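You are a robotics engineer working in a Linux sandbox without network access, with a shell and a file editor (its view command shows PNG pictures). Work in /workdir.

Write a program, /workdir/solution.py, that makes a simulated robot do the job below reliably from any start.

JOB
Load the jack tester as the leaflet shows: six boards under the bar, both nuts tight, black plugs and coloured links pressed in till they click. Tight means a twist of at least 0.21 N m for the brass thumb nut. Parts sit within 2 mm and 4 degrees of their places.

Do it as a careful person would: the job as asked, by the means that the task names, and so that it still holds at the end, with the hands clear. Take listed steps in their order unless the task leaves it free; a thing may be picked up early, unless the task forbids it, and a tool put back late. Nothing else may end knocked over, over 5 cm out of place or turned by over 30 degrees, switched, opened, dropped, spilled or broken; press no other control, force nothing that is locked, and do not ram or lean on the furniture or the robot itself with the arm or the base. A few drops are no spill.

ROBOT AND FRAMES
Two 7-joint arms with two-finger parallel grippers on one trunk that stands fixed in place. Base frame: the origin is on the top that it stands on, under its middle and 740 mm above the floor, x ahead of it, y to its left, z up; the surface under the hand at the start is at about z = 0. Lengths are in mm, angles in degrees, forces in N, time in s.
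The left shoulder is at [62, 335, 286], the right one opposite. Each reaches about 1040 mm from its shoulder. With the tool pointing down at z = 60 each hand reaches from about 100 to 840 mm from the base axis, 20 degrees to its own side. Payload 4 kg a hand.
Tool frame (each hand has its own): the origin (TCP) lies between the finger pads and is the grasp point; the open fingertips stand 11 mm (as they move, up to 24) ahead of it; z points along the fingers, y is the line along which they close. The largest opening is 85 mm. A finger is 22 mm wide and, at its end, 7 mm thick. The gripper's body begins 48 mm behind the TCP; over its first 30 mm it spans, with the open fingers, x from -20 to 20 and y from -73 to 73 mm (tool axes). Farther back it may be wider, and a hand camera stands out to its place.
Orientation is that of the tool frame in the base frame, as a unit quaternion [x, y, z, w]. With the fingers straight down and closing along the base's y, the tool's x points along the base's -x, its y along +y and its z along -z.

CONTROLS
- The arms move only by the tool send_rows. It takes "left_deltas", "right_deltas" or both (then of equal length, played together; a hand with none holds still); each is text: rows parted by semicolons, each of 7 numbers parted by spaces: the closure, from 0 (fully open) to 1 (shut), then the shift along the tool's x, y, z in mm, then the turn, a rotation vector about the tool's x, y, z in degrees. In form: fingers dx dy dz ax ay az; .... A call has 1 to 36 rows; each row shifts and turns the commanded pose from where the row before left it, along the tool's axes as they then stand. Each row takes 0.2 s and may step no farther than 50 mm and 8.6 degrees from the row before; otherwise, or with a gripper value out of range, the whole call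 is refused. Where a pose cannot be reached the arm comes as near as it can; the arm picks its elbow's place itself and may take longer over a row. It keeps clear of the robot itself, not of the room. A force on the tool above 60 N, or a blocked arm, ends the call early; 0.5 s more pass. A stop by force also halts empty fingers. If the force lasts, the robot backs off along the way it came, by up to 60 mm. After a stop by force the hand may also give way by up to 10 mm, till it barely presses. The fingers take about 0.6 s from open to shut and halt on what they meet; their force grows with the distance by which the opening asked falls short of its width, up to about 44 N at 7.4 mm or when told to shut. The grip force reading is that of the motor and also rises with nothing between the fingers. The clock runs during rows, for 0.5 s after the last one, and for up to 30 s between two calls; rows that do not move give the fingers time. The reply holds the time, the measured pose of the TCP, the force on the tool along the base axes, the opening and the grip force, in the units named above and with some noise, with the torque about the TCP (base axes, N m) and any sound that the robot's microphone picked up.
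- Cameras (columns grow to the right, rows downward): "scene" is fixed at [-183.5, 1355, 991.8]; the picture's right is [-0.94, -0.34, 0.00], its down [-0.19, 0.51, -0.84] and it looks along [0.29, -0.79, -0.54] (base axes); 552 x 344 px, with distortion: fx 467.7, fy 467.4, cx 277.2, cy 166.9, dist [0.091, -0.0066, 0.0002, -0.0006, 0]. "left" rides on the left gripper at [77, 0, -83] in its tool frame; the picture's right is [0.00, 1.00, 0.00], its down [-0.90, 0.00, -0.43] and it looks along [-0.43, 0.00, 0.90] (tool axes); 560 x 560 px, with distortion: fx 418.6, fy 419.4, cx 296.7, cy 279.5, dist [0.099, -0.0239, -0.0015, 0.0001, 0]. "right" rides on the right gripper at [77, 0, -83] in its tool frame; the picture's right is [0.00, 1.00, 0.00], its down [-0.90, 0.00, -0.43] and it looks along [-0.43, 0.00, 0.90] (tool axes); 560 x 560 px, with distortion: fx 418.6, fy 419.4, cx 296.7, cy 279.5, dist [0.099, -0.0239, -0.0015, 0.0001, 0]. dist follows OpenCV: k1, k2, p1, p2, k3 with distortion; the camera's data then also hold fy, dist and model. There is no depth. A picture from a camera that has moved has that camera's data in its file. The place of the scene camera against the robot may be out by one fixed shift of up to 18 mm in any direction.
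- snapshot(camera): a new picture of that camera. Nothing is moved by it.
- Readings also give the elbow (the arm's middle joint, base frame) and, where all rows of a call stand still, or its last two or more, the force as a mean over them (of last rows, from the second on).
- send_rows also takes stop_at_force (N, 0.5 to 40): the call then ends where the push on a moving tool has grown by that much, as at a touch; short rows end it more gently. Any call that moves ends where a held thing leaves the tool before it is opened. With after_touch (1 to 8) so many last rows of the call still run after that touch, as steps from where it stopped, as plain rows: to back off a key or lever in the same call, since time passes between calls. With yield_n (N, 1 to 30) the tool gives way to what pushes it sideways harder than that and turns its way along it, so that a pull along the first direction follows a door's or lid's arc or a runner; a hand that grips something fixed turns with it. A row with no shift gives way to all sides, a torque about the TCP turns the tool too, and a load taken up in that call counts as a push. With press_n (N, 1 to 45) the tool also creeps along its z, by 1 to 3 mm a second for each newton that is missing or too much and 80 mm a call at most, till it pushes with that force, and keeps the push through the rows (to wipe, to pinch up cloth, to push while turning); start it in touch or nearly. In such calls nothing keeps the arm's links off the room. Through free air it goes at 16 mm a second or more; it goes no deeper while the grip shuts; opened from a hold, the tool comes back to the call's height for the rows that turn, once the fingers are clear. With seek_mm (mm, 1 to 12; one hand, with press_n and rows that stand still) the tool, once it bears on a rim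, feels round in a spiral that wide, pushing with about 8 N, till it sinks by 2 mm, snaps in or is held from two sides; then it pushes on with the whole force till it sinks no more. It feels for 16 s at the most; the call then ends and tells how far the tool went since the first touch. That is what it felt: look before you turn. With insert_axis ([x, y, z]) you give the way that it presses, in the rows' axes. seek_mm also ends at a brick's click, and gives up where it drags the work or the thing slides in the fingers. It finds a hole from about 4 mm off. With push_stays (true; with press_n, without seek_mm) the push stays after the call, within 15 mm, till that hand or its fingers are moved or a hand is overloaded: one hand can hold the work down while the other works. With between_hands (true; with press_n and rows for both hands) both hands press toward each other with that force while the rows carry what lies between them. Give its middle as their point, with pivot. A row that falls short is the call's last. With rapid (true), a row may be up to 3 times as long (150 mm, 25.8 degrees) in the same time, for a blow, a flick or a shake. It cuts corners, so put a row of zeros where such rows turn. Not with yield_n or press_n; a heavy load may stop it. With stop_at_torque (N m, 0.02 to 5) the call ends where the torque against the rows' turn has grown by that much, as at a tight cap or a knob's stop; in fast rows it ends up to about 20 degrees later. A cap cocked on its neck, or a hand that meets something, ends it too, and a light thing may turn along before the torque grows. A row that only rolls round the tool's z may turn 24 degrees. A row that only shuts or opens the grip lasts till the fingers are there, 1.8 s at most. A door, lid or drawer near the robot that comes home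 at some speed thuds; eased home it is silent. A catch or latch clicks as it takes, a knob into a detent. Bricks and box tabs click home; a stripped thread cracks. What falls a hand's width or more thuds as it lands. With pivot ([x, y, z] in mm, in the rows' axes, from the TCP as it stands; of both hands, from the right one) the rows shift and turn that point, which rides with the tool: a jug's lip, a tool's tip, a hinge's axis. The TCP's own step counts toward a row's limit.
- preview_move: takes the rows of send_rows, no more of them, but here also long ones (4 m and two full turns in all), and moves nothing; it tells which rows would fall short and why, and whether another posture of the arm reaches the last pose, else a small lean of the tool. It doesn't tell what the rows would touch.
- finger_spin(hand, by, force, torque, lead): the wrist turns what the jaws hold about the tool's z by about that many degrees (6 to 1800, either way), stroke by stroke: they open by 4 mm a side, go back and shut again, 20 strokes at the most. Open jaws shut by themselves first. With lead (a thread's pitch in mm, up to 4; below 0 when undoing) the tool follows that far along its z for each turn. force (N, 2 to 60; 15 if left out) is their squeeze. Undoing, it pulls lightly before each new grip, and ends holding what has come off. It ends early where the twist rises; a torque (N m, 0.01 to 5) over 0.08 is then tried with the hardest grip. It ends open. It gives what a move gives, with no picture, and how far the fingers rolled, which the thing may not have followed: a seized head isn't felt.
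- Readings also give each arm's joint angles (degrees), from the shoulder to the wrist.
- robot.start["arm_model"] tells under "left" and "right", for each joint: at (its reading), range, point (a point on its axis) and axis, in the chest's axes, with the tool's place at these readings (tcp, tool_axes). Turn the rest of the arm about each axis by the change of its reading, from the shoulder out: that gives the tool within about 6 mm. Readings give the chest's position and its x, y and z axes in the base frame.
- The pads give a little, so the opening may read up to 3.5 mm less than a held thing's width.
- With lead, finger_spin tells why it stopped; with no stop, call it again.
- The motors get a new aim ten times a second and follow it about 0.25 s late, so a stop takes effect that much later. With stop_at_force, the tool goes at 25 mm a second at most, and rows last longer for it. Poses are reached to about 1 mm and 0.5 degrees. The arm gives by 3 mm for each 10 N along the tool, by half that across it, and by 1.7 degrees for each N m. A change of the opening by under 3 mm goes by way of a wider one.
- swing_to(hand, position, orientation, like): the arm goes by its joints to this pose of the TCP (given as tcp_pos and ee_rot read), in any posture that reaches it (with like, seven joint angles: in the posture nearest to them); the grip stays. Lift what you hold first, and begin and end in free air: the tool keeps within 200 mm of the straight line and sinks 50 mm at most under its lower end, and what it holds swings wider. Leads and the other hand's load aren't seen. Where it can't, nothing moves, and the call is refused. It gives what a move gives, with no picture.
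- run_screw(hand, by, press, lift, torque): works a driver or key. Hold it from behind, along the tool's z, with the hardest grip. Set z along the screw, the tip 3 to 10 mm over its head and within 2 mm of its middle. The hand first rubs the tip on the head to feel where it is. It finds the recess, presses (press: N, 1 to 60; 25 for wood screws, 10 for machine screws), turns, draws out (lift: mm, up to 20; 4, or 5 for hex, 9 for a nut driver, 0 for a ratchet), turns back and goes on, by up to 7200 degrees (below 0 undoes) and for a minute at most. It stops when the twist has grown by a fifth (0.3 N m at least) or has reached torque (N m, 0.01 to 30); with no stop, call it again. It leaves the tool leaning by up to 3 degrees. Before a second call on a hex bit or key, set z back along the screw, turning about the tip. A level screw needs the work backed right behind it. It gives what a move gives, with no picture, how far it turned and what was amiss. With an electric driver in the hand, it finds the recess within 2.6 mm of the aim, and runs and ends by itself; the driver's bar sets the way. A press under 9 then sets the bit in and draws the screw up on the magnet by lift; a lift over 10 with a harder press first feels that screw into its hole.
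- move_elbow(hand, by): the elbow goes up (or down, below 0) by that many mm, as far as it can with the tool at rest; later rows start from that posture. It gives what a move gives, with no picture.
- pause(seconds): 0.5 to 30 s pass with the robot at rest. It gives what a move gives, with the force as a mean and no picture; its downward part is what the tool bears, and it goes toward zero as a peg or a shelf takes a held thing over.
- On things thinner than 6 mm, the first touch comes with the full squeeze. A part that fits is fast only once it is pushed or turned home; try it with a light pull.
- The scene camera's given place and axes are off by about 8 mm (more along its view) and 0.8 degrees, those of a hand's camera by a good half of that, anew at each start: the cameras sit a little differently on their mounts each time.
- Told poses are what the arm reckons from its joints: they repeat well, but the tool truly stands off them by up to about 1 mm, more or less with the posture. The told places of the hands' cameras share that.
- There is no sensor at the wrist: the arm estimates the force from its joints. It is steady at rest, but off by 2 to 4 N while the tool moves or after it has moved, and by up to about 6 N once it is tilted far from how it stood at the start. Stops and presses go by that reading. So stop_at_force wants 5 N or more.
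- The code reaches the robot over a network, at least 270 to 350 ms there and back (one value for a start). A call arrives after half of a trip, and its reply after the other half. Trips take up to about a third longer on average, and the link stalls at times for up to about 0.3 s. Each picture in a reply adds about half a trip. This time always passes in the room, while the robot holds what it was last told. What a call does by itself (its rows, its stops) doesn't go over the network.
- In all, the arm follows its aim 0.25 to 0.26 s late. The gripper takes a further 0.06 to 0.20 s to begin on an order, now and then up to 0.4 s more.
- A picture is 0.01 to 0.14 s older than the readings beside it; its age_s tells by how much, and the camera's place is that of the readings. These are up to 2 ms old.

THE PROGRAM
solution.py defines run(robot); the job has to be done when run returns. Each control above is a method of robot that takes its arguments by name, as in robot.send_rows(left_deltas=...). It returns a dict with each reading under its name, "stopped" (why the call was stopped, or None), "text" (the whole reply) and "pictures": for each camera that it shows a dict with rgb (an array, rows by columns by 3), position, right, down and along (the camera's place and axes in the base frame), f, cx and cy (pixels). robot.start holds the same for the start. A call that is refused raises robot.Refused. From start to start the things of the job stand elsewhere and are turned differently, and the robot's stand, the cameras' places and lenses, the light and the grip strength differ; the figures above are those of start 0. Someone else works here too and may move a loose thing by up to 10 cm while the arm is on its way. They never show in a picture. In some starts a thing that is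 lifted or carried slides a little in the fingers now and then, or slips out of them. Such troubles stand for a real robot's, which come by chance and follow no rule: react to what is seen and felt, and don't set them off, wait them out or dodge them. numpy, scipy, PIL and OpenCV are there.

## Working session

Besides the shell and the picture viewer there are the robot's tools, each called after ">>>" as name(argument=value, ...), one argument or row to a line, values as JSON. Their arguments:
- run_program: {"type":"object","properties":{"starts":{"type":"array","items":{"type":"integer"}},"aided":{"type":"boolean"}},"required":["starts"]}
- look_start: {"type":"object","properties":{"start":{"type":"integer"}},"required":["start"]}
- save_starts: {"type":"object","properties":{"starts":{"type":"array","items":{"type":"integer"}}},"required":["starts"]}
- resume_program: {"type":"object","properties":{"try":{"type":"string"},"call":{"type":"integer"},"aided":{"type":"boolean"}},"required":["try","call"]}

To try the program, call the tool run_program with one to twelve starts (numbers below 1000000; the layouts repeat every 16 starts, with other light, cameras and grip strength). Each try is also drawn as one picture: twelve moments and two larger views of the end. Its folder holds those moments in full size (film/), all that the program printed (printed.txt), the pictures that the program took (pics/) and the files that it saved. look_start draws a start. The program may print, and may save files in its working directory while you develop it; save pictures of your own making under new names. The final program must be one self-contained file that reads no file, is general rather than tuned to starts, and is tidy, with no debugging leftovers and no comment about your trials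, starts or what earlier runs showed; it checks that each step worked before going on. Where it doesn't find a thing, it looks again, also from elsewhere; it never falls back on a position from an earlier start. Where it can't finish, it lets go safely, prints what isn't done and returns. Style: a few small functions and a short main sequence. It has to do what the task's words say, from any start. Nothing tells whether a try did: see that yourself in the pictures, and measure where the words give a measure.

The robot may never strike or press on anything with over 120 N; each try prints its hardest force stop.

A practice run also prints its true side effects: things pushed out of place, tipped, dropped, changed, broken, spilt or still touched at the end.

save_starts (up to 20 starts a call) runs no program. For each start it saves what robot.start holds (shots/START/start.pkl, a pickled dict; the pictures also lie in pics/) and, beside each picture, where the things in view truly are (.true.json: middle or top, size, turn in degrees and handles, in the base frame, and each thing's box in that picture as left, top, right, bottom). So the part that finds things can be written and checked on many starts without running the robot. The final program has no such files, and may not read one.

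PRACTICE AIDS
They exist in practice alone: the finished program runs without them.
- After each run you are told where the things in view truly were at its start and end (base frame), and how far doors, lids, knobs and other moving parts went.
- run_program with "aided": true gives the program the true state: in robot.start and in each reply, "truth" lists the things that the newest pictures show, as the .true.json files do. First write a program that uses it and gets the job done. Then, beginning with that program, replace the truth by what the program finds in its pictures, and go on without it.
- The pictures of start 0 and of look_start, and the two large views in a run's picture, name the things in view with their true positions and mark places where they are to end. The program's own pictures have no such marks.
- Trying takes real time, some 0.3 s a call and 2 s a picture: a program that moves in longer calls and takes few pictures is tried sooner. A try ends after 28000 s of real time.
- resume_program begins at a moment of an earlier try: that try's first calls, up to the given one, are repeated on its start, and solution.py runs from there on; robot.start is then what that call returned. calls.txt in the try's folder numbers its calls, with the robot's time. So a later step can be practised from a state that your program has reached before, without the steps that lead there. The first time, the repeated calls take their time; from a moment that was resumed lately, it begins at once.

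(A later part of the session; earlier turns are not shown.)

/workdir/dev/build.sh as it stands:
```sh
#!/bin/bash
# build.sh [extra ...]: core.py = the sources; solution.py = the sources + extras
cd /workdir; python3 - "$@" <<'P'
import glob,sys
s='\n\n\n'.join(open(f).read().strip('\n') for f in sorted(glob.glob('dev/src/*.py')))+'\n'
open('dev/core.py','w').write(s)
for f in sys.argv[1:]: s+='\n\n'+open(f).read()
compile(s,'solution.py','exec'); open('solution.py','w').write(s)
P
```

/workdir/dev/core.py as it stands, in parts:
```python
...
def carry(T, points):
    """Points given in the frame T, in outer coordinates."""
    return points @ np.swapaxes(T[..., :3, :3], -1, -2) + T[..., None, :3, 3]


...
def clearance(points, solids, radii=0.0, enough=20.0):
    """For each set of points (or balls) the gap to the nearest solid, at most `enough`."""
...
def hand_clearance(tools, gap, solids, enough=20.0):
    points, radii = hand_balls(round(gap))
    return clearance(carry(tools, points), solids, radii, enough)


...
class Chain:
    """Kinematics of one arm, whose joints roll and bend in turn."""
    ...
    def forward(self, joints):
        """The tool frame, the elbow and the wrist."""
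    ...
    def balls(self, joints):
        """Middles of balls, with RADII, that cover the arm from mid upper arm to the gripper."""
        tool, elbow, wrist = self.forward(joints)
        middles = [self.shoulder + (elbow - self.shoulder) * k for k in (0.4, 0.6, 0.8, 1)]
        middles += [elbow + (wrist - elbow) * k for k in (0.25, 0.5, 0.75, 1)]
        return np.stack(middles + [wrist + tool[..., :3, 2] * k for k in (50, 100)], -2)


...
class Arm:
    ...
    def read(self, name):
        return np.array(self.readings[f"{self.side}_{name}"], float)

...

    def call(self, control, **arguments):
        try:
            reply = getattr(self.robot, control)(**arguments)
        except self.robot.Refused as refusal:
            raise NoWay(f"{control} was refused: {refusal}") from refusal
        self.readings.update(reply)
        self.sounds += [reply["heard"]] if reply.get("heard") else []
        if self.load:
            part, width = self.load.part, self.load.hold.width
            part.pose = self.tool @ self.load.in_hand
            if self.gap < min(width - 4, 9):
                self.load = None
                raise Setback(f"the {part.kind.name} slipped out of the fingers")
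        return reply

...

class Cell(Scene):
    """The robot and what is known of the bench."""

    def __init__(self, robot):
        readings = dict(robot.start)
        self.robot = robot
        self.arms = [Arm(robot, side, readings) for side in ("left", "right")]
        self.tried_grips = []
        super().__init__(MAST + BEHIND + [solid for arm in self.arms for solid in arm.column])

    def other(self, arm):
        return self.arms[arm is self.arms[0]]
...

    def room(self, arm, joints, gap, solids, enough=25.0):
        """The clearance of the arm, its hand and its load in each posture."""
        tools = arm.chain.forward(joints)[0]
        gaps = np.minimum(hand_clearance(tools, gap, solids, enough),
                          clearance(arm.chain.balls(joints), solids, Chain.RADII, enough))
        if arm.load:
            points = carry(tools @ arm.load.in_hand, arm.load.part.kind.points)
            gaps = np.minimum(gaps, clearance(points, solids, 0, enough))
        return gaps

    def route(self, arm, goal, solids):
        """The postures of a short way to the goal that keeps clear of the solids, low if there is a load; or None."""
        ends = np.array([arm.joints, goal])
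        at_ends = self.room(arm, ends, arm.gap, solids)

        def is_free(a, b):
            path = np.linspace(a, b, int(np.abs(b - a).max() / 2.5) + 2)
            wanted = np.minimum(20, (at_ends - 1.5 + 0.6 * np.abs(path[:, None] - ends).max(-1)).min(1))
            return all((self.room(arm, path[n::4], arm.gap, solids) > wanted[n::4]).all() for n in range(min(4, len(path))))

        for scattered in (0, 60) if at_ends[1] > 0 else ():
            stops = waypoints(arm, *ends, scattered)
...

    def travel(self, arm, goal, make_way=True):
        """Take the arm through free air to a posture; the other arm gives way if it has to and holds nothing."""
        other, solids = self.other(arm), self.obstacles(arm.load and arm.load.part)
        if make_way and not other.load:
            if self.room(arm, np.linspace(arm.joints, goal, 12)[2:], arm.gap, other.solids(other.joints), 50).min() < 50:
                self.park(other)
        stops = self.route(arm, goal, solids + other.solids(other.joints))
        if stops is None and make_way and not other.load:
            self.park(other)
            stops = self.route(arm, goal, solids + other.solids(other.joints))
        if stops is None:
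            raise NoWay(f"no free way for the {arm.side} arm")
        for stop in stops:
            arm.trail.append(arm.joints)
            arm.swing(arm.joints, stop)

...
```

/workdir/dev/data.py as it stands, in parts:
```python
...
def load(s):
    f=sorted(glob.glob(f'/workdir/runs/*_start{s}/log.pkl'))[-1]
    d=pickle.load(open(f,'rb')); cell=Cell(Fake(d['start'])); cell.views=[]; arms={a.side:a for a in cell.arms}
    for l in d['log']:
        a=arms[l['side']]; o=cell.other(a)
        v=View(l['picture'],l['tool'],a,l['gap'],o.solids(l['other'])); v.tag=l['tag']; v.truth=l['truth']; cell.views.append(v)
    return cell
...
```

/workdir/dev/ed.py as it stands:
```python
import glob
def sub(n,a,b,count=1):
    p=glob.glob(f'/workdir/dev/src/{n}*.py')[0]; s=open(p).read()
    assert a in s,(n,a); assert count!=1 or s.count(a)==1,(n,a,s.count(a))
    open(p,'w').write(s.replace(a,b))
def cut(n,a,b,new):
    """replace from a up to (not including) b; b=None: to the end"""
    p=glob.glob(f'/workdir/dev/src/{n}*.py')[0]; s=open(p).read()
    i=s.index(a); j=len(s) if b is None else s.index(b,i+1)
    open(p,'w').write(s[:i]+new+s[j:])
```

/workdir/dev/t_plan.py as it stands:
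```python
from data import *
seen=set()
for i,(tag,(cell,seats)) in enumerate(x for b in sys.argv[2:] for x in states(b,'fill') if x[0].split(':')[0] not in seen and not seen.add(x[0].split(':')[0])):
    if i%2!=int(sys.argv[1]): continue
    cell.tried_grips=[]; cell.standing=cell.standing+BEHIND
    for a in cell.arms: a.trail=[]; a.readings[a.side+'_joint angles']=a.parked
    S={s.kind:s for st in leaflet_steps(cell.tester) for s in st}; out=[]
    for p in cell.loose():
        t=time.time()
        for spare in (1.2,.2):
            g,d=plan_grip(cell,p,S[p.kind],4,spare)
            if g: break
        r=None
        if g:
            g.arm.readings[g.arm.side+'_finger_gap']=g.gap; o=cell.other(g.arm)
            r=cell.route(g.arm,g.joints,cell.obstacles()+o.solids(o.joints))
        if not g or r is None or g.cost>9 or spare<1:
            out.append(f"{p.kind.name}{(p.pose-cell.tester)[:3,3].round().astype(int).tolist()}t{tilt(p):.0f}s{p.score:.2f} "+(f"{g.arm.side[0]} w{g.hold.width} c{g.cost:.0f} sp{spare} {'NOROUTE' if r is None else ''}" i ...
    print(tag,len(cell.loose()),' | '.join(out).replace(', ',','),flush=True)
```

```bash
cd /workdir/dev; grep -n "\.room(" src/*.py *.py | grep -v core.py | cut -c1-150; python3 - <<'E'
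from ed import *
cut('60','    def room(self, arm','    def route(','')
sub('60','self.room(arm, ','arm.room(',count=0)
sub('30','''    def call(self, control''','''    def room(self, joints, gap, solids, enough=25.0):
        """The clearance of the arm, its hand and its load in each posture."""
        tools = self.chain.forward(joints)[0]
        gaps = np.minimum(hand_clearance(tools, gap, solids, enough),
                          clearance(self.chain.balls(joints), solids, Chain.RADII, enough))
        if self.load:
            points = carry(tools @ self.load.in_hand, self.load.part.kind.points)
            gaps = np.minimum(gaps, clearance(points, solids, 0, enough))
        return gaps

    def call(self, control''')
E
./build.sh; python3 lint.py; cat two.sh; (timeout 500 ./two.sh t_plan.py 017 2>&1 | tail -15 | cut -c1-200)
```

```text
src/60_cell.py:55:        at_ends = self.room(arm, ends, arm.gap, solids)
src/60_cell.py:60:            return all((self.room(arm, path[n::4], arm.gap, solids) > wanted[n::4]).all() for n in range(min(4, len(path))))
src/60_cell.py:64:            stops = np.vstack([ends, stops[2:][self.room(arm, stops[2:], arm.gap, solids) > 20]])
src/60_cell.py:89:            if self.room(arm, np.linspace(arm.joints, goal, 12)[2:], arm.gap, other.solids(other.joints), 50).min() < 50:
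src/60_cell.py:140:            if not np.isfinite(total) or tool[2, 3] < 85 or self.room(arm, joints[None], OPEN, busy, 60)[0] < 60:
src/60_cell.py:143:            if in_sight and tries < 6 and self.room(arm, joints[None], OPEN, solids)[0] > 22:
t_b.py:4:print(arm.joints,arm.tool[:3,1],arm.tool[:3,0],o.joints,'room',cell.room(arm,arm.joints[None],arm.gap,solids),[ (i,cell.room(arm,arm.joints[N
t_b.py:7:    print(c,(pose-cell.tester)[:3,3],j,cell.room(arm,j[None],arm.gap,solids+o.solids(o.joints)),cell.route(arm,j,solids+o.solids(o.joints)) i
t_r2.py:4:print(a.joints,g.joints.round(),cell.room(a,g.joints[None],85,cell.obstacles()))
unused arg route self
undefined set()
202 [(32, 'route'), (28, 'free_grips'), (26, 'look'), (26, 'layings'), (22, 'holds_of'), (21, 'calibrate')] maxline 137 lines 1958
#!/bin/bash
# two.sh script args: run halves in parallel, then montage /tmp/ims*.pkl -> view/a.jpg
s=$1; shift; rm -f /tmp/ims?.pkl; export OMP_NUM_THREADS=1 OPENBLAS_NUM_THREADS=1
python3 $s 0 "$@" > /tmp/o0 2>&1 & python3 $s 1 "$@" > /tmp/o1 2>&1; wait; cat /tmp/o0 /tmp/o1
python3 -c "
from data import *
ims=[i for f in sorted(glob.glob('/tmp/ims?.pkl')) for i in pickle.load(open(f,'rb'))]
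print(len(ims),'pictures')
if ims: show(ims[:${MAXI:-32}],${COLS:-8})"
32:34 18 
35:35 18 
38:34 18 board[-229,211,1]t1s0.82 r w11 c3 sp1.2 NOROUTE 0s | red link[126,-241,6]t90s0.83 r w39 c10 sp1.2  0s | plug[48,-331,6]t90s0.78 r w43 c9 sp1.2  0s | plug[-76,-185,6]t90s0.76 l w43 c9 sp1.2  0
40:32 18 plug[-37,-186,6]t90s0.83 l w43 c10 sp0.2  9s | plug[-36,-353,6]t90s0.76 r w43 c13 sp1.2  7s | plug[33,-336,7]t90s0.65 r w43 c10 sp1.2  2s
42:35 18 plug[40,-357,8]t87s0.66 r w43 c11 sp1.2  2s
62:36 17 
34:35 18 red link[93,-169,6]t90s0.85 l w33 c10 sp0.2  5s
36:32 18 yellow link[95,-379,7]t95s0.86 r w39 c11 sp1.2  1s
39:32 18 plug[68,-180,10]t90s0.84 r w43 c11 sp1.2  4s
41:35 18 
43:42 18 plug[-38,-180,6]t90s0.83 r w43 c10 sp1.2  2s | plug[-90,-106,7]t90s0.86 r w43 c11 sp1.2  2s
0 pictures
```

```bash
cd /workdir/dev; python3 - <<'E'
from ed import *
import textwrap
p='/workdir/dev/src/60_cell.py'; s=open(p).read()
i=s.index('    def route('); j=s.index('    def travel(')
f=textwrap.dedent(s[i:j]).replace('route(self, ','route(').rstrip('\n')
s=s[:i]+s[j:]
s=s.replace('class Cell(Scene):',f+'\n\n\nclass Cell(Scene):').replace('self.route(','route(')
open(p,'w').write(s)
E
sed -i 's/cell\.route(/route(/g' t_*.py data.py; ./build.sh; python3 lint.py; cmp core.py ../solution.py && echo clean
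```

```text
undefined set()
202 [(32, 'route'), (28, 'free_grips'), (26, 'look'), (26, 'layings'), (22, 'holds_of'), (21, 'calibrate')] maxline 137 lines 1959
clean
```

```bash
cd /workdir; ls runs | tail -5; cmp dev/core.py solution.py && echo clean; python3 dev/lint.py; ps aux | grep -c "python"; ps aux --sort=-%cpu | head -5 | cut -c1-160; ls STOP 2>/dev/null
```

```text
017_start43
017_start62
018_start42
019_start42
020_start42
clean
undefined set()
202 [(32, 'route'), (28, 'free_grips'), (26, 'look'), (26, 'layings'), (22, 'holds_of'), (21, 'calibrate')] maxline 137 lines 1959
2
USER       PID %CPU %MEM    VSZ   RSS TTY      STAT START   TIME COMMAND
root      5125  0.4  0.0      0     0 ?        I    14:57   1:06 [kdamond.0]
root         1  0.4  0.3  66528 14396 ?        S<Ll 11:07   2:10 /process_api --firecracker-init --addr 0.0.0.0:2024 --max-ws-buffer-size 32768 --block-local-co
root      7870  0.0  0.0      0     0 ?        I    18:13   0:00 [kworker/0:1-events]
```

>>> run_program(
  starts=[96,97,98,99,100,101,102,107,108,109,110,111],
)

```text
start 96: the program ran to its end; ended at 2177 s after 846 calls; force stops 0; side effects: none; picture: runs/021_start96/film.png
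truly, at the start (base frame, mm): jack board middle [371.0, 186.0, 15.0], turned -15.0 degrees; jack board middle [272.0, 264.0, 15.0], turned -79.0 degrees; jack board middle [217.0, 321.0, 14.0], turned -106.0 degrees; jack board middle [171.0, -56.0, 9.0], turned -70.0 degrees; jack board middle [409.0, 327.0, 13.0], turned -152.0 degrees; jack board middle [280.0, 386.0, 9.0], turned 135.0 degrees; clamp bar middle [486.0, -60.0, 8.0], turned -87.0 degrees; brass thumb nut middle [487.0, -295.0, 8.0], turned 119.0 degrees; brass thumb nut middle [206.0, -204.0, 14.0], turned 72.0 degrees; black test plug middle [90.0, -46.0, 7.0], turned -71.0 degrees; black test plug middle [91.0, -166.0, 7.0], turned 153.0 degrees; black test plug middle [445.0, -303.0, 6.0], turned 90.0 degrees; black test plug middle [480.0, -245.0, 7.0], turned -110.0 degrees; black test plug middle [218.0, -107.0, 7.0], turned 100.0 degrees; black test plug middle [412.0, -54.0, 7.0], turned 167.0 degrees; blue link plug middle [406.0, -141.0, 20.0], turned 110.0 degrees
truly, at the end (base frame, mm): jack board middle [289.0, 95.0, 45.0], turned -90.0 degrees; jack board middle [289.0, 55.0, 45.0], turned -90.0 degrees; jack board middle [289.0, -25.0, 45.0], turned -90.0 degrees; jack board middle [289.0, 15.0, 45.0], turned -90.0 degrees; jack board middle [289.0, -65.0, 45.0], turned -90.0 degrees; jack board middle [289.0, -105.0, 45.0], turned -90.0 degrees; clamp bar middle [297.0, -5.0, 50.0], turned -90.0 degrees; brass thumb nut middle [297.0, 137.0, 62.0], turned 155.0 degrees; brass thumb nut middle [297.0, -147.0, 62.0], turned -78.0 degrees; black test plug middle [297.0, -65.0, 62.0], turned -110.0 degrees; black test plug middle [297.0, 55.0, 62.0], turned -119.0 degrees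; black test plug middle [297.0, 15.0, 62.0], turned -132.0 degrees; black test plug middle [297.0, 95.0, 62.0], turned -142.0 degrees; black test plug middle [297.0, -25.0, 62.0], turned 97.0 degrees; black test plug middle [297.0, -105.0, 62.0], turned -83.0 degrees; red link plug middle [360.0, 85.0, 43.0], turned 90.0 degrees
The tester is loaded.

start 97: the program ran to its end; ended at 2064 s after 799 calls; force stops 0; side effects: none; picture: runs/021_start97/film.png
truly, at the start (base frame, mm): jack board middle [473.0, 268.0, 9.0], turned -154.0 degrees; jack board middle [258.0, 270.0, 15.0], turned 169.0 degrees; jack board middle [431.0, 386.0, 9.0], turned 109.0 degrees; jack board middle [172.0, 105.0, 9.0], turned 166.0 degrees; jack board middle [71.0, 153.0, 9.0], turned -20.0 degrees; jack board middle [479.0, 200.0, 9.0], turned 3.0 degrees; clamp bar middle [455.0, -5.0, 21.0], turned -90.0 degrees; brass thumb nut middle [168.0, -131.0, 8.0], turned 55.0 degrees; brass thumb nut middle [183.0, -330.0, 8.0], turned 147.0 degrees; black test plug middle [494.0, -79.0, 8.0], turned -93.0 degrees; black test plug middle [152.0, -6.0, 7.0], turned -111.0 degrees; black test plug middle [210.0, -192.0, 7.0], turned -105.0 degrees; black test plug middle [449.0, -277.0, 6.0], turned 1.0 degrees; black test plug middle [480.0, -239.0, 7.0], turned -73.0 degrees; black test plug middle [439.0, -192.0, 7.0], turned -122.0 degrees; red link plug middle [100.0, -253.0, 20.0], turned -134.0 degrees
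truly, at the end (base frame, mm): jack board middle [289.0, -65.0, 45.0], turned -90.0 degrees; jack board middle [289.0, 95.0, 45.0], turned -91.0 degrees; jack board middle [289.0, -105.0, 45.0], turned -90.0 degrees; jack board middle [289.0, 55.0, 45.0], turned -90.0 degrees; jack board middle [289.0, 15.0, 45.0], turned -89.0 degrees; jack board middle [289.0, -25.0, 45.0], turned -90.0 degrees; clamp bar middle [297.0, -6.0, 50.0], turned -90.0 degrees; brass thumb nut middle [297.0, 137.0, 62.0], turned 71.0 degrees; brass thumb nut middle [297.0, -147.0, 62.0], turned 168.0 degrees; black test plug middle [297.0, 95.0, 62.0], turned -117.0 degrees; black test plug middle [297.0, -65.0, 62.0], turned -136.0 degrees; black test plug middle [297.0, 55.0, 62.0], turned -67.0 degrees; black test plug middle [297.0, 15.0, 62.0], turned 77.0 degrees; black test plug middle [297.0, -25.0, 62.0], turned -76.0 degrees; black test plug middle [297.0, -105.0, 62.0], turned -50.0 degrees; red link plug middle [360.0, 85.0, 43.0], turned -90.0 degrees
The tester is loaded.

start 98: the program ran to its end; ended at 2082 s after 800 calls; force stops 0; side effects: none; picture: runs/021_start98/film.png
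truly, at the start (base frame, mm): jack board middle [111.0, 213.0, 9.0], turned -1.0 degrees; jack board middle [300.0, 306.0, 15.0], turned 147.0 degrees; jack board middle [482.0, 316.0, 9.0], turned -180.0 degrees; jack board middle [483.0, 468.0, 9.0], turned 70.0 degrees; jack board middle [435.0, 382.0, 13.0], turned -26.0 degrees; jack board middle [383.0, 508.0, 9.0], turned -171.0 degrees; clamp bar middle [455.0, 95.0, 21.0], turned -90.0 degrees; brass thumb nut middle [409.0, -22.0, 8.0], turned -48.0 degrees; brass thumb nut middle [408.0, 105.0, 8.0], turned 116.0 degrees; black test plug middle [435.0, -241.0, 6.0], turned -135.0 degrees; black test plug middle [135.0, -78.0, 7.0], turned -61.0 degrees; black test plug middle [446.0, -100.0, 7.0], turned 38.0 degrees; black test plug middle [532.0, -175.0, 7.0], turned -155.0 degrees; black test plug middle [118.0, 5.0, 7.0], turned 67.0 degrees; black test plug middle [277.0, -249.0, 6.0], turned -91.0 degrees; red link plug middle [408.0, -74.0, 7.0], turned 0.0 degrees
truly, at the end (base frame, mm): jack board middle [289.0, -5.0, 45.0], turned -90.0 degrees; jack board middle [289.0, 35.0, 45.0], turned -90.0 degrees; jack board middle [289.0, 155.0, 45.0], turned -90.0 degrees; jack board middle [289.0, 115.0, 45.0], turned -90.0 degrees; jack board middle [289.0, 75.0, 45.0], turned -90.0 degrees; jack board middle [289.0, 195.0, 45.0], turned -90.0 degrees; clamp bar middle [297.0, 95.0, 50.0], turned -90.0 degrees; brass thumb nut middle [297.0, -47.0, 62.0], turned -55.0 degrees; brass thumb nut middle [297.0, 237.0, 62.0], turned 107.0 degrees; black test plug middle [297.0, 35.0, 62.0], turned -22.0 degrees; black test plug middle [297.0, 115.0, 62.0], turned 178.0 degrees; black test plug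 middle [297.0, 195.0, 62.0], turned -144.0 degrees; black test plug middle [297.0, 75.0, 62.0], turned -101.0 degrees; black test plug middle [297.0, 155.0, 63.0], turned 130.0 degrees; black test plug middle [297.0, -5.0, 62.0], turned -74.0 degrees; red link plug middle [360.0, 185.0, 43.0], turned -90.0 degrees
Trying again: the plug slipped out of the fingers.
The tester is loaded.

start 99: the program ran to its end; ended at 2114 s after 772 calls; force stops 0; side effects: none; picture: runs/021_start99/film.png
truly, at the start (base frame, mm): jack board middle [367.0, 367.0, 9.0], turned 149.0 degrees; jack board middle [442.0, 347.0, 9.0], turned -3.0 degrees; jack board middle [282.0, 254.0, 15.0], turned 23.0 degrees; jack board middle [174.0, 150.0, 9.0], turned 161.0 degrees; jack board middle [358.0, 237.0, 15.0], turned 136.0 degrees; jack board middle [444.0, 197.0, 9.0], turned -53.0 degrees; clamp bar middle [455.0, -5.0, 21.0], turned -90.0 degrees; brass thumb nut middle [427.0, -336.0, 8.0], turned -110.0 degrees; brass thumb nut middle [459.0, -260.0, 8.0], turned 142.0 degrees; black test plug middle [511.0, -201.0, 7.0], turned -138.0 degrees; black test plug middle [127.0, -52.0, 7.0], turned 147.0 degrees; black test plug middle [263.0, -187.0, 18.0], turned 89.0 degrees; black test plug middle [368.0, -187.0, 14.0], turned -65.0 degrees; black test plug middle [202.0, -103.0, 7.0], turned -32.0 degrees; yellow link plug middle [201.0, 69.0, 20.0], turned 156.0 degrees; blue link plug middle [408.0, -65.0, 20.0], turned 7.0 degrees
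truly, at the end (base frame, mm): jack board middle [290.0, -105.0, 45.0], turned -90.0 degrees; jack board middle [289.0, -24.0, 45.0], turned -90.0 degrees; jack board middle [289.0, 96.0, 45.0], turned -90.0 degrees; jack board middle [289.0, 55.0, 45.0], turned -90.0 degrees; jack board middle [289.0, 15.0, 45.0], turned -90.0 degrees; jack board middle [289.0, -65.0, 45.0], turned -90.0 degrees; clamp bar middle [297.0, -4.0, 50.0], turned -90.0 degrees; brass thumb nut middle [297.0, -147.0, 62.0], turned -86.0 degrees; brass thumb nut middle [297.0, 137.0, 62.0], turned 176.0 degrees; black test plug middle [297.0, -25.0, 62.0], turned -127.0 degrees; black test plug middle [297.0, 55.0, 62.0], turned 71.0 degrees; black test plug middle [297.0, 15.0, 62.0], turned -142.0 degrees; black test plug middle [298.0, -105.0, 62.0], turned 47.0 degrees; black test plug middle [297.0, 96.0, 62.0], turned 28.0 degrees; black test plug middle [297.0, -65.0, 62.0], turned 98.0 degrees; red link plug middle [360.0, 85.0, 43.0], turned 90.0 degrees
The tester is loaded.

start 100: the program ran to its end; ended at 2136 s after 845 calls; force stops 0; side effects: none; picture: runs/021_start100/film.png
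truly, at the start (base frame, mm): jack board middle [126.0, 191.0, 9.0], turned 23.0 degrees; jack board middle [252.0, 307.0, 9.0], turned -180.0 degrees; jack board middle [284.0, 148.0, 15.0], turned 176.0 degrees; jack board middle [192.0, -4.0, 9.0], turned 115.0 degrees; jack board middle [422.0, 46.0, 12.0], turned 159.0 degrees; jack board middle [480.0, 110.0, 9.0], turned 171.0 degrees; clamp bar middle [483.0, -160.0, 12.0], turned 88.0 degrees; brass thumb nut middle [192.0, -359.0, 8.0], turned -131.0 degrees; brass thumb nut middle [443.0, -381.0, 8.0], turned -133.0 degrees; black test plug middle [209.0, -88.0, 7.0], turned -103.0 degrees; black test plug middle [176.0, -445.0, 7.0], turned 85.0 degrees; black test plug middle [296.0, -287.0, 14.0], turned -31.0 degrees; black test plug middle [442.0, -302.0, 6.0], turned -169.0 degrees; black test plug middle [130.0, -134.0, 7.0], turned -10.0 degrees; black test plug middle [543.0, -360.0, 7.0], turned -130.0 degrees; red link plug middle [166.0, -302.0, 20.0], turned 122.0 degrees
truly, at the end (base frame, mm): jack board middle [289.0, -85.0, 45.0], turned -90.0 degrees; jack board middle [289.0, -205.0, 45.0], turned -90.0 degrees; jack board middle [289.0, -125.0, 45.0], turned -90.0 degrees; jack board middle [289.0, -45.0, 45.0], turned -90.0 degrees; jack board middle [289.0, -165.0, 45.0], turned -90.0 degrees; jack board middle [289.0, -5.0, 45.0], turned -89.0 degrees; clamp bar middle [297.0, -106.0, 50.0], turned 90.0 degrees; brass thumb nut middle [297.0, 37.0, 62.0], turned -123.0 degrees; brass thumb nut middle [297.0, -247.0, 62.0], turned -133.0 degrees; black test plug middle [297.0, -165.0, 62.0], turned -72.0 degrees; black test plug middle [297.0, -45.0, 62.0], turned -139.0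 degrees; black test plug middle [297.0, -5.0, 62.0], turned 177.0 degrees; black test plug middle [297.0, -205.0, 62.0], turned 161.0 degrees; black test plug middle [297.0, -125.0, 62.0], turned 132.0 degrees; black test plug middle [297.0, -85.0, 62.0], turned -76.0 degrees; red link plug middle [360.0, -15.0, 43.0], turned 90.0 degrees
Trying again: the plug slipped out of the fingers.
The tester is loaded.

start 101: the program ran to its end; ended at 2455 s after 909 calls; force stops 0; side effects: none; picture: runs/021_start101/film.png
truly, at the start (base frame, mm): jack board middle [380.0, 382.0, 9.0], turned 58.0 degrees; jack board middle [313.0, 182.0, 14.0], turned 9.0 degrees; jack board middle [364.0, 252.0, 15.0], turned -56.0 degrees; jack board middle [169.0, 397.0, 9.0], turned 2.0 degrees; jack board middle [476.0, 258.0, 9.0], turned 117.0 degrees; jack board middle [61.0, 182.0, 9.0], turned -141.0 degrees; clamp bar middle [455.0, -5.0, 21.0], turned -90.0 degrees; brass thumb nut middle [411.0, 53.0, 8.0], turned 94.0 degrees; brass thumb nut middle [435.0, -299.0, 8.0], turned -115.0 degrees; black test plug middle [161.0, -164.0, 7.0], turned 113.0 degrees; black test plug middle [491.0, -255.0, 7.0], turned 167.0 degrees; black test plug middle [125.0, -100.0, 7.0], turned 44.0 degrees; black test plug middle [225.0, -156.0, 7.0], turned 178.0 degrees; black test plug middle [72.0, -189.0, 7.0], turned -101.0 degrees; black test plug middle [330.0, -336.0, 7.0], turned 98.0 degrees; red link plug middle [198.0, -81.0, 20.0], turned 98.0 degrees
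truly, at the end (base frame, mm): jack board middle [289.0, -65.0, 45.0], turned -90.0 degrees; jack board middle [289.0, 55.0, 45.0], turned -90.0 degrees; jack board middle [289.0, 96.0, 45.0], turned -90.0 degrees; jack board middle [289.0, -104.0, 45.0], turned -90.0 degrees; jack board middle [289.0, -25.0, 45.0], turned -90.0 degrees; jack board middle [289.0, 15.0, 45.0], turned -90.0 degrees; clamp bar middle [297.0, -4.0, 50.0], turned -90.0 degrees; brass thumb nut middle [297.0, 137.0, 62.0], turned 86.0 degrees; brass thumb nut middle [297.0, -147.0, 62.0], turned -94.0 degrees; black test plug middle [297.0, -25.0, 62.0], turned 72.0 degrees; black test plug middle [297.0, 55.0, 62.0], turned 167.0 degrees; black test plug middle [297.0, 96.0, 62.0], turned 153.0 degrees; black test plug middle [297.0, -104.0, 62.0], turned -86.0 degrees; black test plug middle [297.0, -65.0, 62.0], turned 54.0 degrees; black test plug middle [297.0, 16.0, 62.0], turned 28.0 degrees; red link plug middle [360.0, 85.0, 43.0], turned 90.0 degrees
Trying again: the board slipped out of the fingers.
Trying again: no board is where one was expected.
Trying again: no place to look from.
Trying again: no place to look from.
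Trying again: the plug slipped out of the fingers.
Trying again: the plug slipped out of the fingers.
Trying again: no plug is where one was expected.
The tester is loaded.

start 102: the program ran to its end; ended at 2615 s after 999 calls; force stops 0; side effects: none; picture: runs/021_start102/film.png
truly, at the start (base frame, mm): jack board middle [386.0, 369.0, 9.0], turned -6.0 degrees; jack board middle [303.0, 253.0, 15.0], turned -47.0 degrees; jack board middle [295.0, 356.0, 9.0], turned 29.0 degrees; jack board middle [86.0, 205.0, 9.0], turned 25.0 degrees; jack board middle [480.0, 223.0, 9.0], turned 153.0 degrees; jack board middle [473.0, 294.0, 9.0], turned 141.0 degrees; clamp bar middle [455.0, -5.0, 21.0], turned -90.0 degrees; brass thumb nut middle [205.0, -119.0, 8.0], turned -37.0 degrees; brass thumb nut middle [175.0, -316.0, 8.0], turned 176.0 degrees; black test plug middle [186.0, -399.0, 7.0], turned 96.0 degrees; black test plug middle [238.0, -190.0, 7.0], turned 91.0 degrees; black test plug middle [160.0, 68.0, 7.0], turned -111.0 degrees; black test plug middle [156.0, -269.0, 7.0], turned -110.0 degrees; black test plug middle [362.0, -336.0, 7.0], turned 96.0 degrees; black test plug middle [399.0, -134.0, 7.0], turned 167.0 degrees; red link plug middle [441.0, -246.0, 7.0], turned -150.0 degrees
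truly, at the end (base frame, mm): jack board middle [289.0, -65.0, 45.0], turned -90.0 degrees; jack board middle [289.0, 95.0, 45.0], turned -90.0 degrees; jack board middle [289.0, -105.0, 45.0], turned -89.0 degrees; jack board middle [289.0, 55.0, 45.0], turned -90.0 degrees; jack board middle [289.0, 15.0, 45.0], turned -90.0 degrees; jack board middle [289.0, -25.0, 45.0], turned -90.0 degrees; clamp bar middle [297.0, -5.0, 50.0], turned -90.0 degrees; brass thumb nut middle [297.0, 137.0, 62.0], turned -18.0 degrees; brass thumb nut middle [297.0, -147.0, 62.0], turned 145.0 degrees; black test plug middle [297.0, 95.0, 62.0], turned -123.0 degrees; black test plug middle [297.0, -65.0, 62.0], turned 88.0 degrees; black test plug middle [297.0, 55.0, 62.0], turned -98.0 degrees; black test plug middle [297.0, 15.0, 62.0], turned -47.0 degrees; black test plug middle [297.0, -25.0, 62.0], turned -149.0 degrees; black test plug middle [297.0, -105.0, 62.0], turned 44.0 degrees; red link plug middle [360.0, 85.0, 43.0], turned -90.0 degrees
Trying again: the plug slipped out of the fingers.
The tester is loaded.

start 107: the program ran to its end; ended at 4636 s after 1403 calls; force stops 0; side effects: none; picture: runs/021_start107/film.png
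truly, at the start (base frame, mm): jack board middle [401.0, 620.0, 14.0], turned -72.0 degrees; jack board middle [329.0, 486.0, 14.0], turned -92.0 degrees; jack board middle [325.0, 697.0, 9.0], turned 152.0 degrees; jack board middle [90.0, 646.0, 9.0], turned -130.0 degrees; clamp bar middle [485.0, 133.0, 7.0], turned -89.0 degrees; brass thumb nut middle [442.0, -60.0, 8.0], turned -80.0 degrees; brass thumb nut middle [175.0, -16.0, 8.0], turned -135.0 degrees; black test plug middle [225.0, 189.0, 7.0], turned -159.0 degrees; black test plug middle [260.0, -3.0, 25.0], turned 80.0 degrees; black test plug middle [278.0, 115.0, 7.0], turned 112.0 degrees; black test plug middle [442.0, 126.0, 6.0], turned 51.0 degrees; black test plug middle [414.0, 258.0, 8.0], turned 56.0 degrees; red link plug middle [194.0, 61.0, 7.0], turned 108.0 degrees; yellow link plug middle [155.0, 191.0, 20.0], turned -140.0 degrees; black push rivet middle [370.0, -97.0, 12.0], turned -90.0 degrees; long black pawl middle [319.0, -88.0, 19.0], turned -50.0 degrees
truly, at the end (base frame, mm): jack board middle [289.0, 355.0, 45.0], turned -90.0 degrees; jack board middle [289.0, 275.0, 45.0], turned -90.0 degrees; jack board middle [289.0, 395.0, 45.0], turned -90.0 degrees; jack board middle [289.0, 235.0, 45.0], turned -90.0 degrees; jack board middle [289.0, 315.0, 45.0], turned -90.0 degrees; jack board middle [289.0, 195.0, 45.0], turned -90.0 degrees; clamp bar middle [297.0, 296.0, 50.0], turned -90.0 degrees; brass thumb nut middle [297.0, 437.0, 62.0], turned -38.0 degrees; brass thumb nut middle [297.0, 153.0, 62.0], turned -125.0 degrees; black test plug middle [297.0, 235.0, 62.0], turned -78.0 degrees; black test plug middle [297.0, 395.0, 62.0], turned 133.0 degrees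; black test plug middle [274.0, 113.0, 6.0], turned 126.0 degrees; black test plug middle [297.0, 275.0, 62.0], turned 45.0 degrees; black test plug middle [297.0, 315.0, 62.0], turned 124.0 degrees; black test plug middle [297.0, 355.0, 62.0], turned 146.0 degrees; red link plug middle [194.0, 61.0, 7.0], turned 108.0 degrees
Trying again: the fingers did not get the plug.
Trying again: no plug is where one was expected.
Trying again: the fingers did not get the plug.
Trying again: there is no room to grip the plug.
Trying again: there is no room to grip the plug.
Trying again: there is no room to grip the plug.
Trying again: there is no room to grip the plug.
Trying again: there is no room to grip the plug.
Trying again: there is no room to grip the plug.
Trying again: there is no room to grip the plug.
Trying again: there is no room to grip the plug.
Trying again: there is no room to grip the plug.
Trying again: there is no room to grip the plug.
Trying again: there is no room to grip the plug.
Trying again: no plug is where one was expected.
Trying again: there is no room to grip the plug.
Trying again: there is no room to grip the plug.
Trying again: there is no room to grip the plug.
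Trying again: there is no room to grip the plug.
Trying again: there is no room to grip the plug.
Trying again: there is no room to grip the plug.
Trying again: there is no room to grip the plug.
Trying again: there is no room to grip the plug.
Trying again: there is no room to grip the plug.
Trying again: there is no room to grip the plug.
Trying again: there is no room to grip the plug.
Trying again: there is no room to grip the plug.
Trying again: there is no room to grip the plug.
Trying again: there is no room to grip the plug.
Trying again: there is no room to grip the plug.
Trying again: there is no room to grip the plug.
Not done, because there were too many setbacks: plug, blue link, yellow link, red link

start 108: the program ran to its end; ended at 2442 s after 927 calls; force stops 0; side effects: none; picture: runs/021_start108/film.png
truly, at the start (base frame, mm): jack board middle [225.0, 93.0, 15.0], turned 105.0 degrees; jack board middle [108.0, 193.0, 9.0], turned -8.0 degrees; jack board middle [122.0, 58.0, 9.0], turned 33.0 degrees; jack board middle [25.0, -142.0, 9.0], turned -145.0 degrees; jack board middle [134.0, -56.0, 9.0], turned 33.0 degrees; jack board middle [439.0, 66.0, 9.0], turned -152.0 degrees; clamp bar middle [405.0, -155.0, 21.0], turned -90.0 degrees; brass thumb nut middle [149.0, -375.0, 8.0], turned -106.0 degrees; brass thumb nut middle [447.0, -114.0, 8.0], turned 13.0 degrees; black test plug middle [402.0, -404.0, 7.0], turned 137.0 degrees; black test plug middle [143.0, -142.0, 7.0], turned 139.0 degrees; black test plug middle [437.0, -474.0, 7.0], turned -6.0 degrees; black test plug middle [443.0, -155.0, 7.0], turned -170.0 degrees; black test plug middle [-21.0, -316.0, 7.0], turned -148.0 degrees;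 red link plug middle [415.0, -351.0, 20.0], turned -53.0 degrees; yellow link plug middle [164.0, -189.0, 20.0], turned -170.0 degrees
truly, at the end (base frame, mm): jack board middle [239.0, -175.0, 45.0], turned -89.0 degrees; jack board middle [239.0, -255.0, 45.0], turned -90.0 degrees; jack board middle [239.0, -215.0, 45.0], turned -90.0 degrees; jack board middle [239.0, -135.0, 45.0], turned -90.0 degrees; jack board middle [239.0, -95.0, 45.0], turned -90.0 degrees; jack board middle [239.0, -55.0, 45.0], turned -90.0 degrees; clamp bar middle [247.0, -154.0, 50.0], turned -90.0 degrees; brass thumb nut middle [247.0, -297.0, 62.0], turned -10.0 degrees; brass thumb nut middle [247.0, -13.0, 62.0], turned 20.0 degrees; black test plug middle [247.0, -175.0, 62.0], turned -132.0 degrees; black test plug middle [247.0, -135.0, 62.0], turned -50.0 degrees; black test plug middle [247.0, -95.0, 62.0], turned 1.0 degrees; black test plug middle [247.0, -215.0, 62.0], turned -76.0 degrees; black test plug middle [247.0, -255.0, 62.0], turned 13.0 degrees; black test plug middle [247.0, -55.0, 62.0], turned -137.0 degrees; red link plug middle [310.0, -65.0, 43.0], turned -90.0 degrees
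Trying again: there is no room to grip the plug.
Trying again: there is no room to grip the plug.
The tester is loaded.

start 109: the program ran to its end; ended at 2188 s after 856 calls; force stops 0; side effects: none; picture: runs/021_start109/film.png
truly, at the start (base frame, mm): jack board middle [84.0, 667.0, 9.0], turned -149.0 degrees; jack board middle [361.0, 681.0, 15.0], turned -113.0 degrees; jack board middle [222.0, 547.0, 9.0], turned 179.0 degrees; jack board middle [325.0, 815.0, 9.0], turned -117.0 degrees; jack board middle [262.0, 724.0, 14.0], turned 50.0 degrees; jack board middle [416.0, 786.0, 9.0], turned -34.0 degrees; clamp bar middle [455.0, 395.0, 21.0], turned -90.0 degrees; brass thumb nut middle [280.0, 215.0, 14.0], turned -180.0 degrees; brass thumb nut middle [191.0, 120.0, 8.0], turned -56.0 degrees; black test plug middle [509.0, 72.0, 7.0], turned 75.0 degrees; black test plug middle [373.0, 213.0, 14.0], turned 69.0 degrees; black test plug middle [111.0, 166.0, 7.0], turned -44.0 degrees; black test plug middle [616.0, 194.0, 7.0], turned -167.0 degrees; black test plug middle [230.0, 18.0, 18.0], turned 25.0 degrees; black test plug middle [565.0, 128.0, 7.0], turned -18.0 degrees; red link plug middle [362.0, 50.0, 20.0], turned -116.0 degrees
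truly, at the end (base frame, mm): jack board middle [289.0, 376.0, 45.0], turned -90.0 degrees; jack board middle [289.0, 456.0, 45.0], turned -90.0 degrees; jack board middle [289.0, 336.0, 45.0], turned -90.0 degrees; jack board middle [289.0, 415.0, 45.0], turned -91.0 degrees; jack board middle [289.0, 295.0, 45.0], turned -90.0 degrees; jack board middle [289.0, 495.0, 45.0], turned -90.0 degrees; clamp bar middle [297.0, 395.0, 50.0], turned -90.0 degrees; brass thumb nut middle [297.0, 537.0, 62.0], turned -122.0 degrees; brass thumb nut middle [297.0, 253.0, 62.0], turned -76.0 degrees; black test plug middle [297.0, 456.0, 62.0], turned -150.0 degrees; black test plug middle [297.0, 495.0, 62.0], turned 78.0 degrees; black test plug middle [297.0, 415.0, 62.0], turned -124.0 degrees; black test plug middle [297.0, 295.0, 62.0], turned -75.0 degrees; black test plug middle [297.0, 336.0, 62.0], turned -134.0 degrees; black test plug middle [297.0, 376.0, 62.0], turned -127.0 degrees; red link plug middle [360.0, 485.0, 43.0], turned -90.0 degrees
The tester is loaded.

start 110: the program ran to its end; ended at 2346 s after 867 calls; force stops 0; side effects: none; picture: runs/021_start110/film.png
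truly, at the start (base frame, mm): jack board middle [172.0, 901.0, 9.0], turned 77.0 degrees; jack board middle [126.0, 660.0, 9.0], turned -70.0 degrees; jack board middle [438.0, 887.0, 9.0], turned -175.0 degrees; jack board middle [140.0, 725.0, 9.0], turned 116.0 degrees; jack board middle [464.0, 735.0, 9.0], turned 0.0 degrees; jack board middle [295.0, 750.0, 15.0], turned -14.0 degrees; clamp bar middle [455.0, 495.0, 21.0], turned -90.0 degrees; brass thumb nut middle [267.0, 159.0, 8.0], turned -113.0 degrees; black test plug middle [164.0, 559.0, 7.0], turned 84.0 degrees; black test plug middle [462.0, 251.0, 7.0], turned -62.0 degrees; black test plug middle [443.0, 122.0, 7.0], turned -63.0 degrees; black test plug middle [320.0, 197.0, 25.0], turned -100.0 degrees; red link plug middle [105.0, 439.0, 20.0], turned -158.0 degrees; blue link plug middle [404.0, 488.0, 20.0], turned 63.0 degrees; black push rivet middle [370.0, 19.0, 12.0], turned -90.0 degrees; red crank handle middle [315.0, -23.0, 24.0], turned -90.0 degrees
truly, at the end (base frame, mm): jack board middle [289.0, 435.0, 45.0], turned -90.0 degrees; jack board middle [288.0, 475.0, 45.0], turned -90.0 degrees; jack board middle [289.0, 395.0, 45.0], turned -90.0 degrees; jack board middle [289.0, 515.0, 45.0], turned -90.0 degrees; jack board middle [289.0, 595.0, 45.0], turned -90.0 degrees; jack board middle [289.0, 555.0, 45.0], turned -90.0 degrees; clamp bar middle [297.0, 495.0, 50.0], turned -90.0 degrees; brass thumb nut middle [297.0, 353.0, 62.0], turned 37.0 degrees; brass thumb nut middle [297.0, 637.0, 62.0], turned -14.0 degrees; black test plug middle [297.0, 435.0, 62.0], turned -155.0 degrees; black test plug middle [296.0, 475.0, 62.0], turned -111.0 degrees; black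 test plug middle [297.0, 555.0, 62.0], turned -151.0 degrees; black test plug middle [297.0, 396.0, 62.0], turned -97.0 degrees; black test plug middle [297.0, 515.0, 62.0], turned -169.0 degrees; black test plug middle [297.0, 595.0, 62.0], turned -21.0 degrees; red link plug middle [360.0, 585.0, 43.0], turned 90.0 degrees
Trying again: the bar slipped out of the fingers.
Trying again: the nut did not come tight.
Trying again: no nut is where one was expected.
The tester is loaded.

start 111: the program ran to its end; ended at 2607 s after 980 calls; force stops 0; side effects: none; picture: runs/021_start111/film.png
truly, at the start (base frame, mm): jack board middle [164.0, 431.0, 9.0], turned -41.0 degrees; jack board middle [286.0, 291.0, 15.0], turned 17.0 degrees; jack board middle [377.0, 296.0, 15.0], turned 15.0 degrees; jack board middle [284.0, 358.0, 15.0], turned 26.0 degrees; jack board middle [456.0, 319.0, 9.0], turned 30.0 degrees; clamp bar middle [455.0, 95.0, 21.0], turned -90.0 degrees; brass thumb nut middle [432.0, -198.0, 11.0], turned -82.0 degrees; brass thumb nut middle [241.0, -250.0, 8.0], turned -117.0 degrees; black test plug middle [443.0, -100.0, 7.0], turned -109.0 degrees; black test plug middle [122.0, -253.0, 7.0], turned 97.0 degrees; black test plug middle [124.0, 13.0, 7.0], turned -77.0 degrees; black test plug middle [190.0, 140.0, 7.0], turned -23.0 degrees; black test plug middle [199.0, -171.0, 7.0], turned -16.0 degrees; black test plug middle [190.0, 20.0, 7.0], turned -5.0 degrees; red link plug middle [126.0, -172.0, 20.0], turned 150.0 degrees; yellow link plug middle [384.0, -255.0, 20.0], turned -81.0 degrees
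truly, at the end (base frame, mm): jack board middle [289.0, 155.0, 45.0], turned -90.0 degrees; jack board middle [289.0, 115.0, 45.0], turned -90.0 degrees; jack board middle [289.0, -5.0, 45.0], turned -90.0 degrees; jack board middle [289.0, 76.0, 45.0], turned -90.0 degrees; jack board middle [289.0, 35.0, 45.0], turned -90.0 degrees; jack board middle [289.0, 196.0, 45.0], turned -90.0 degrees; clamp bar middle [297.0, 95.0, 50.0], turned -90.0 degrees; brass thumb nut middle [297.0, 237.0, 62.0], turned -41.0 degrees; brass thumb nut middle [297.0, -47.0, 62.0], turned -129.0 degrees; black test plug middle [297.0, 75.0, 62.0], turned -143.0 degrees; black test plug middle [297.0, -5.0, 62.0], turned -51.0 degrees; black test plug middle [297.0, 116.0, 62.0], turned 143.0 degrees; black test plug middle [297.0, 196.0, 62.0], turned 159.0 degrees; black test plug middle [297.0, 35.0, 62.0], turned 41.0 degrees; black test plug middle [297.0, 155.0, 62.0], turned 177.0 degrees; red link plug middle [360.0, 185.0, 43.0], turned -90.0 degrees
Trying again: there is no room to grip the plug.
Trying again: the fingers did not get the plug.
Trying again: there is no room to grip the plug.
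Trying again: there is no room to grip the plug.
Trying again: there is no room to grip the plug.
Trying again: the plug did not go in.
The tester is loaded.
```

```bash
cd /workdir; cp -r dev/src keep/src_021; cp solution.py keep/solution_021.py; ls runs/021_start107 runs/021_start107/film; ls runs/021_start107/pics | wc -l;  ls runs/021_start107/pics | tail -4; head -c 1200 runs/021_start107/calls.txt; echo; grep -n finger_spin runs/021_start110/calls.txt | cut -c1-300
```

```text
runs/021_start107:
calls.txt
film
film.png
pics
printed.txt
solution.py

runs/021_start107/film:
00_0s.png
01_82s.png
02_179s.png
03_360s.png
04_690s.png
05_1041s.png
06_1455s.png
07_1958s.png
08_2672s.png
09_3680s.png
10_4092s.png
11_4636s.png
780
996_left.json
996_left.png
999_left.json
999_left.png
1 2.1 s swing_to
2 2.4 s snapshot
3 6.4 s swing_to
4 6.8 s snapshot
5 11.1 s swing_to
6 15.1 s swing_to
7 18.8 s swing_to
8 19.2 s snapshot
9 22.6 s swing_to
10 23.0 s snapshot
11 27.1 s swing_to
12 30.6 s swing_to
13 33.5 s send_rows
14 33.9 s snapshot
15 36.8 s swing_to
16 39.7 s swing_to
17 44.5 s swing_to
18 44.9 s snapshot
19 51.8 s swing_to
20 52.3 s snapshot
21 55.5 s swing_to
22 55.9 s snapshot
23 58.7 s swing_to
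24 59.1 s snapshot
25 61.1 s swing_to
26 61.4 s snapshot
27 63.8 s swing_to
28 64.1 s snapshot
29 66.9 s swing_to
30 67.3 s snapshot
31 70.4 s swing_to
32 70.8 s snapshot
33 74.0 s swing_to
34 76.9 s swing_to
35 79.7 s swing_to
36 82.5 s swing_to
37 84.5 s swing_to
38 84.9 s snapshot
39 87.5 s swing_to
40 87.9 s snapshot
41 120.8 s swing_to
42 121.2 s snapshot
43 125.2 s swing_to
44 125.6 s snapshot
45 127.8 s send_rows
46 131.4 s swing_to
47 133.3 s send_rows
48 134.8 s send_rows
49 136.3 s send_rows
50 137.8 s send_rows
51 139.2 s send_rows
52 142.5 s send_rows
53 143.8 s send_rows
54 146.1 s send_rows
55 147.8 s send_rows
56 159.1 s swing_to
57 160.8 s send_rows
58 161.1 s snapshot
59 164.4 s swing_to
60 167.0 s swing_to
61 169.8 s swing_to
62 172.5 s swing_to
6
310:310 726.2 s finger_spin
388:388 938.3 s finger_spin
392:392 989.7 s finger_spin
394:394 1047.0 s finger_spin
398:398 1103.7 s finger_spin
463:463 1294.4 s finger_spin
465:465 1342.9 s finger_spin
469:469 1403.8 s finger_spin
471:471 1445.3 s finger_spin
```

View /workdir/runs/021_start107/film.png

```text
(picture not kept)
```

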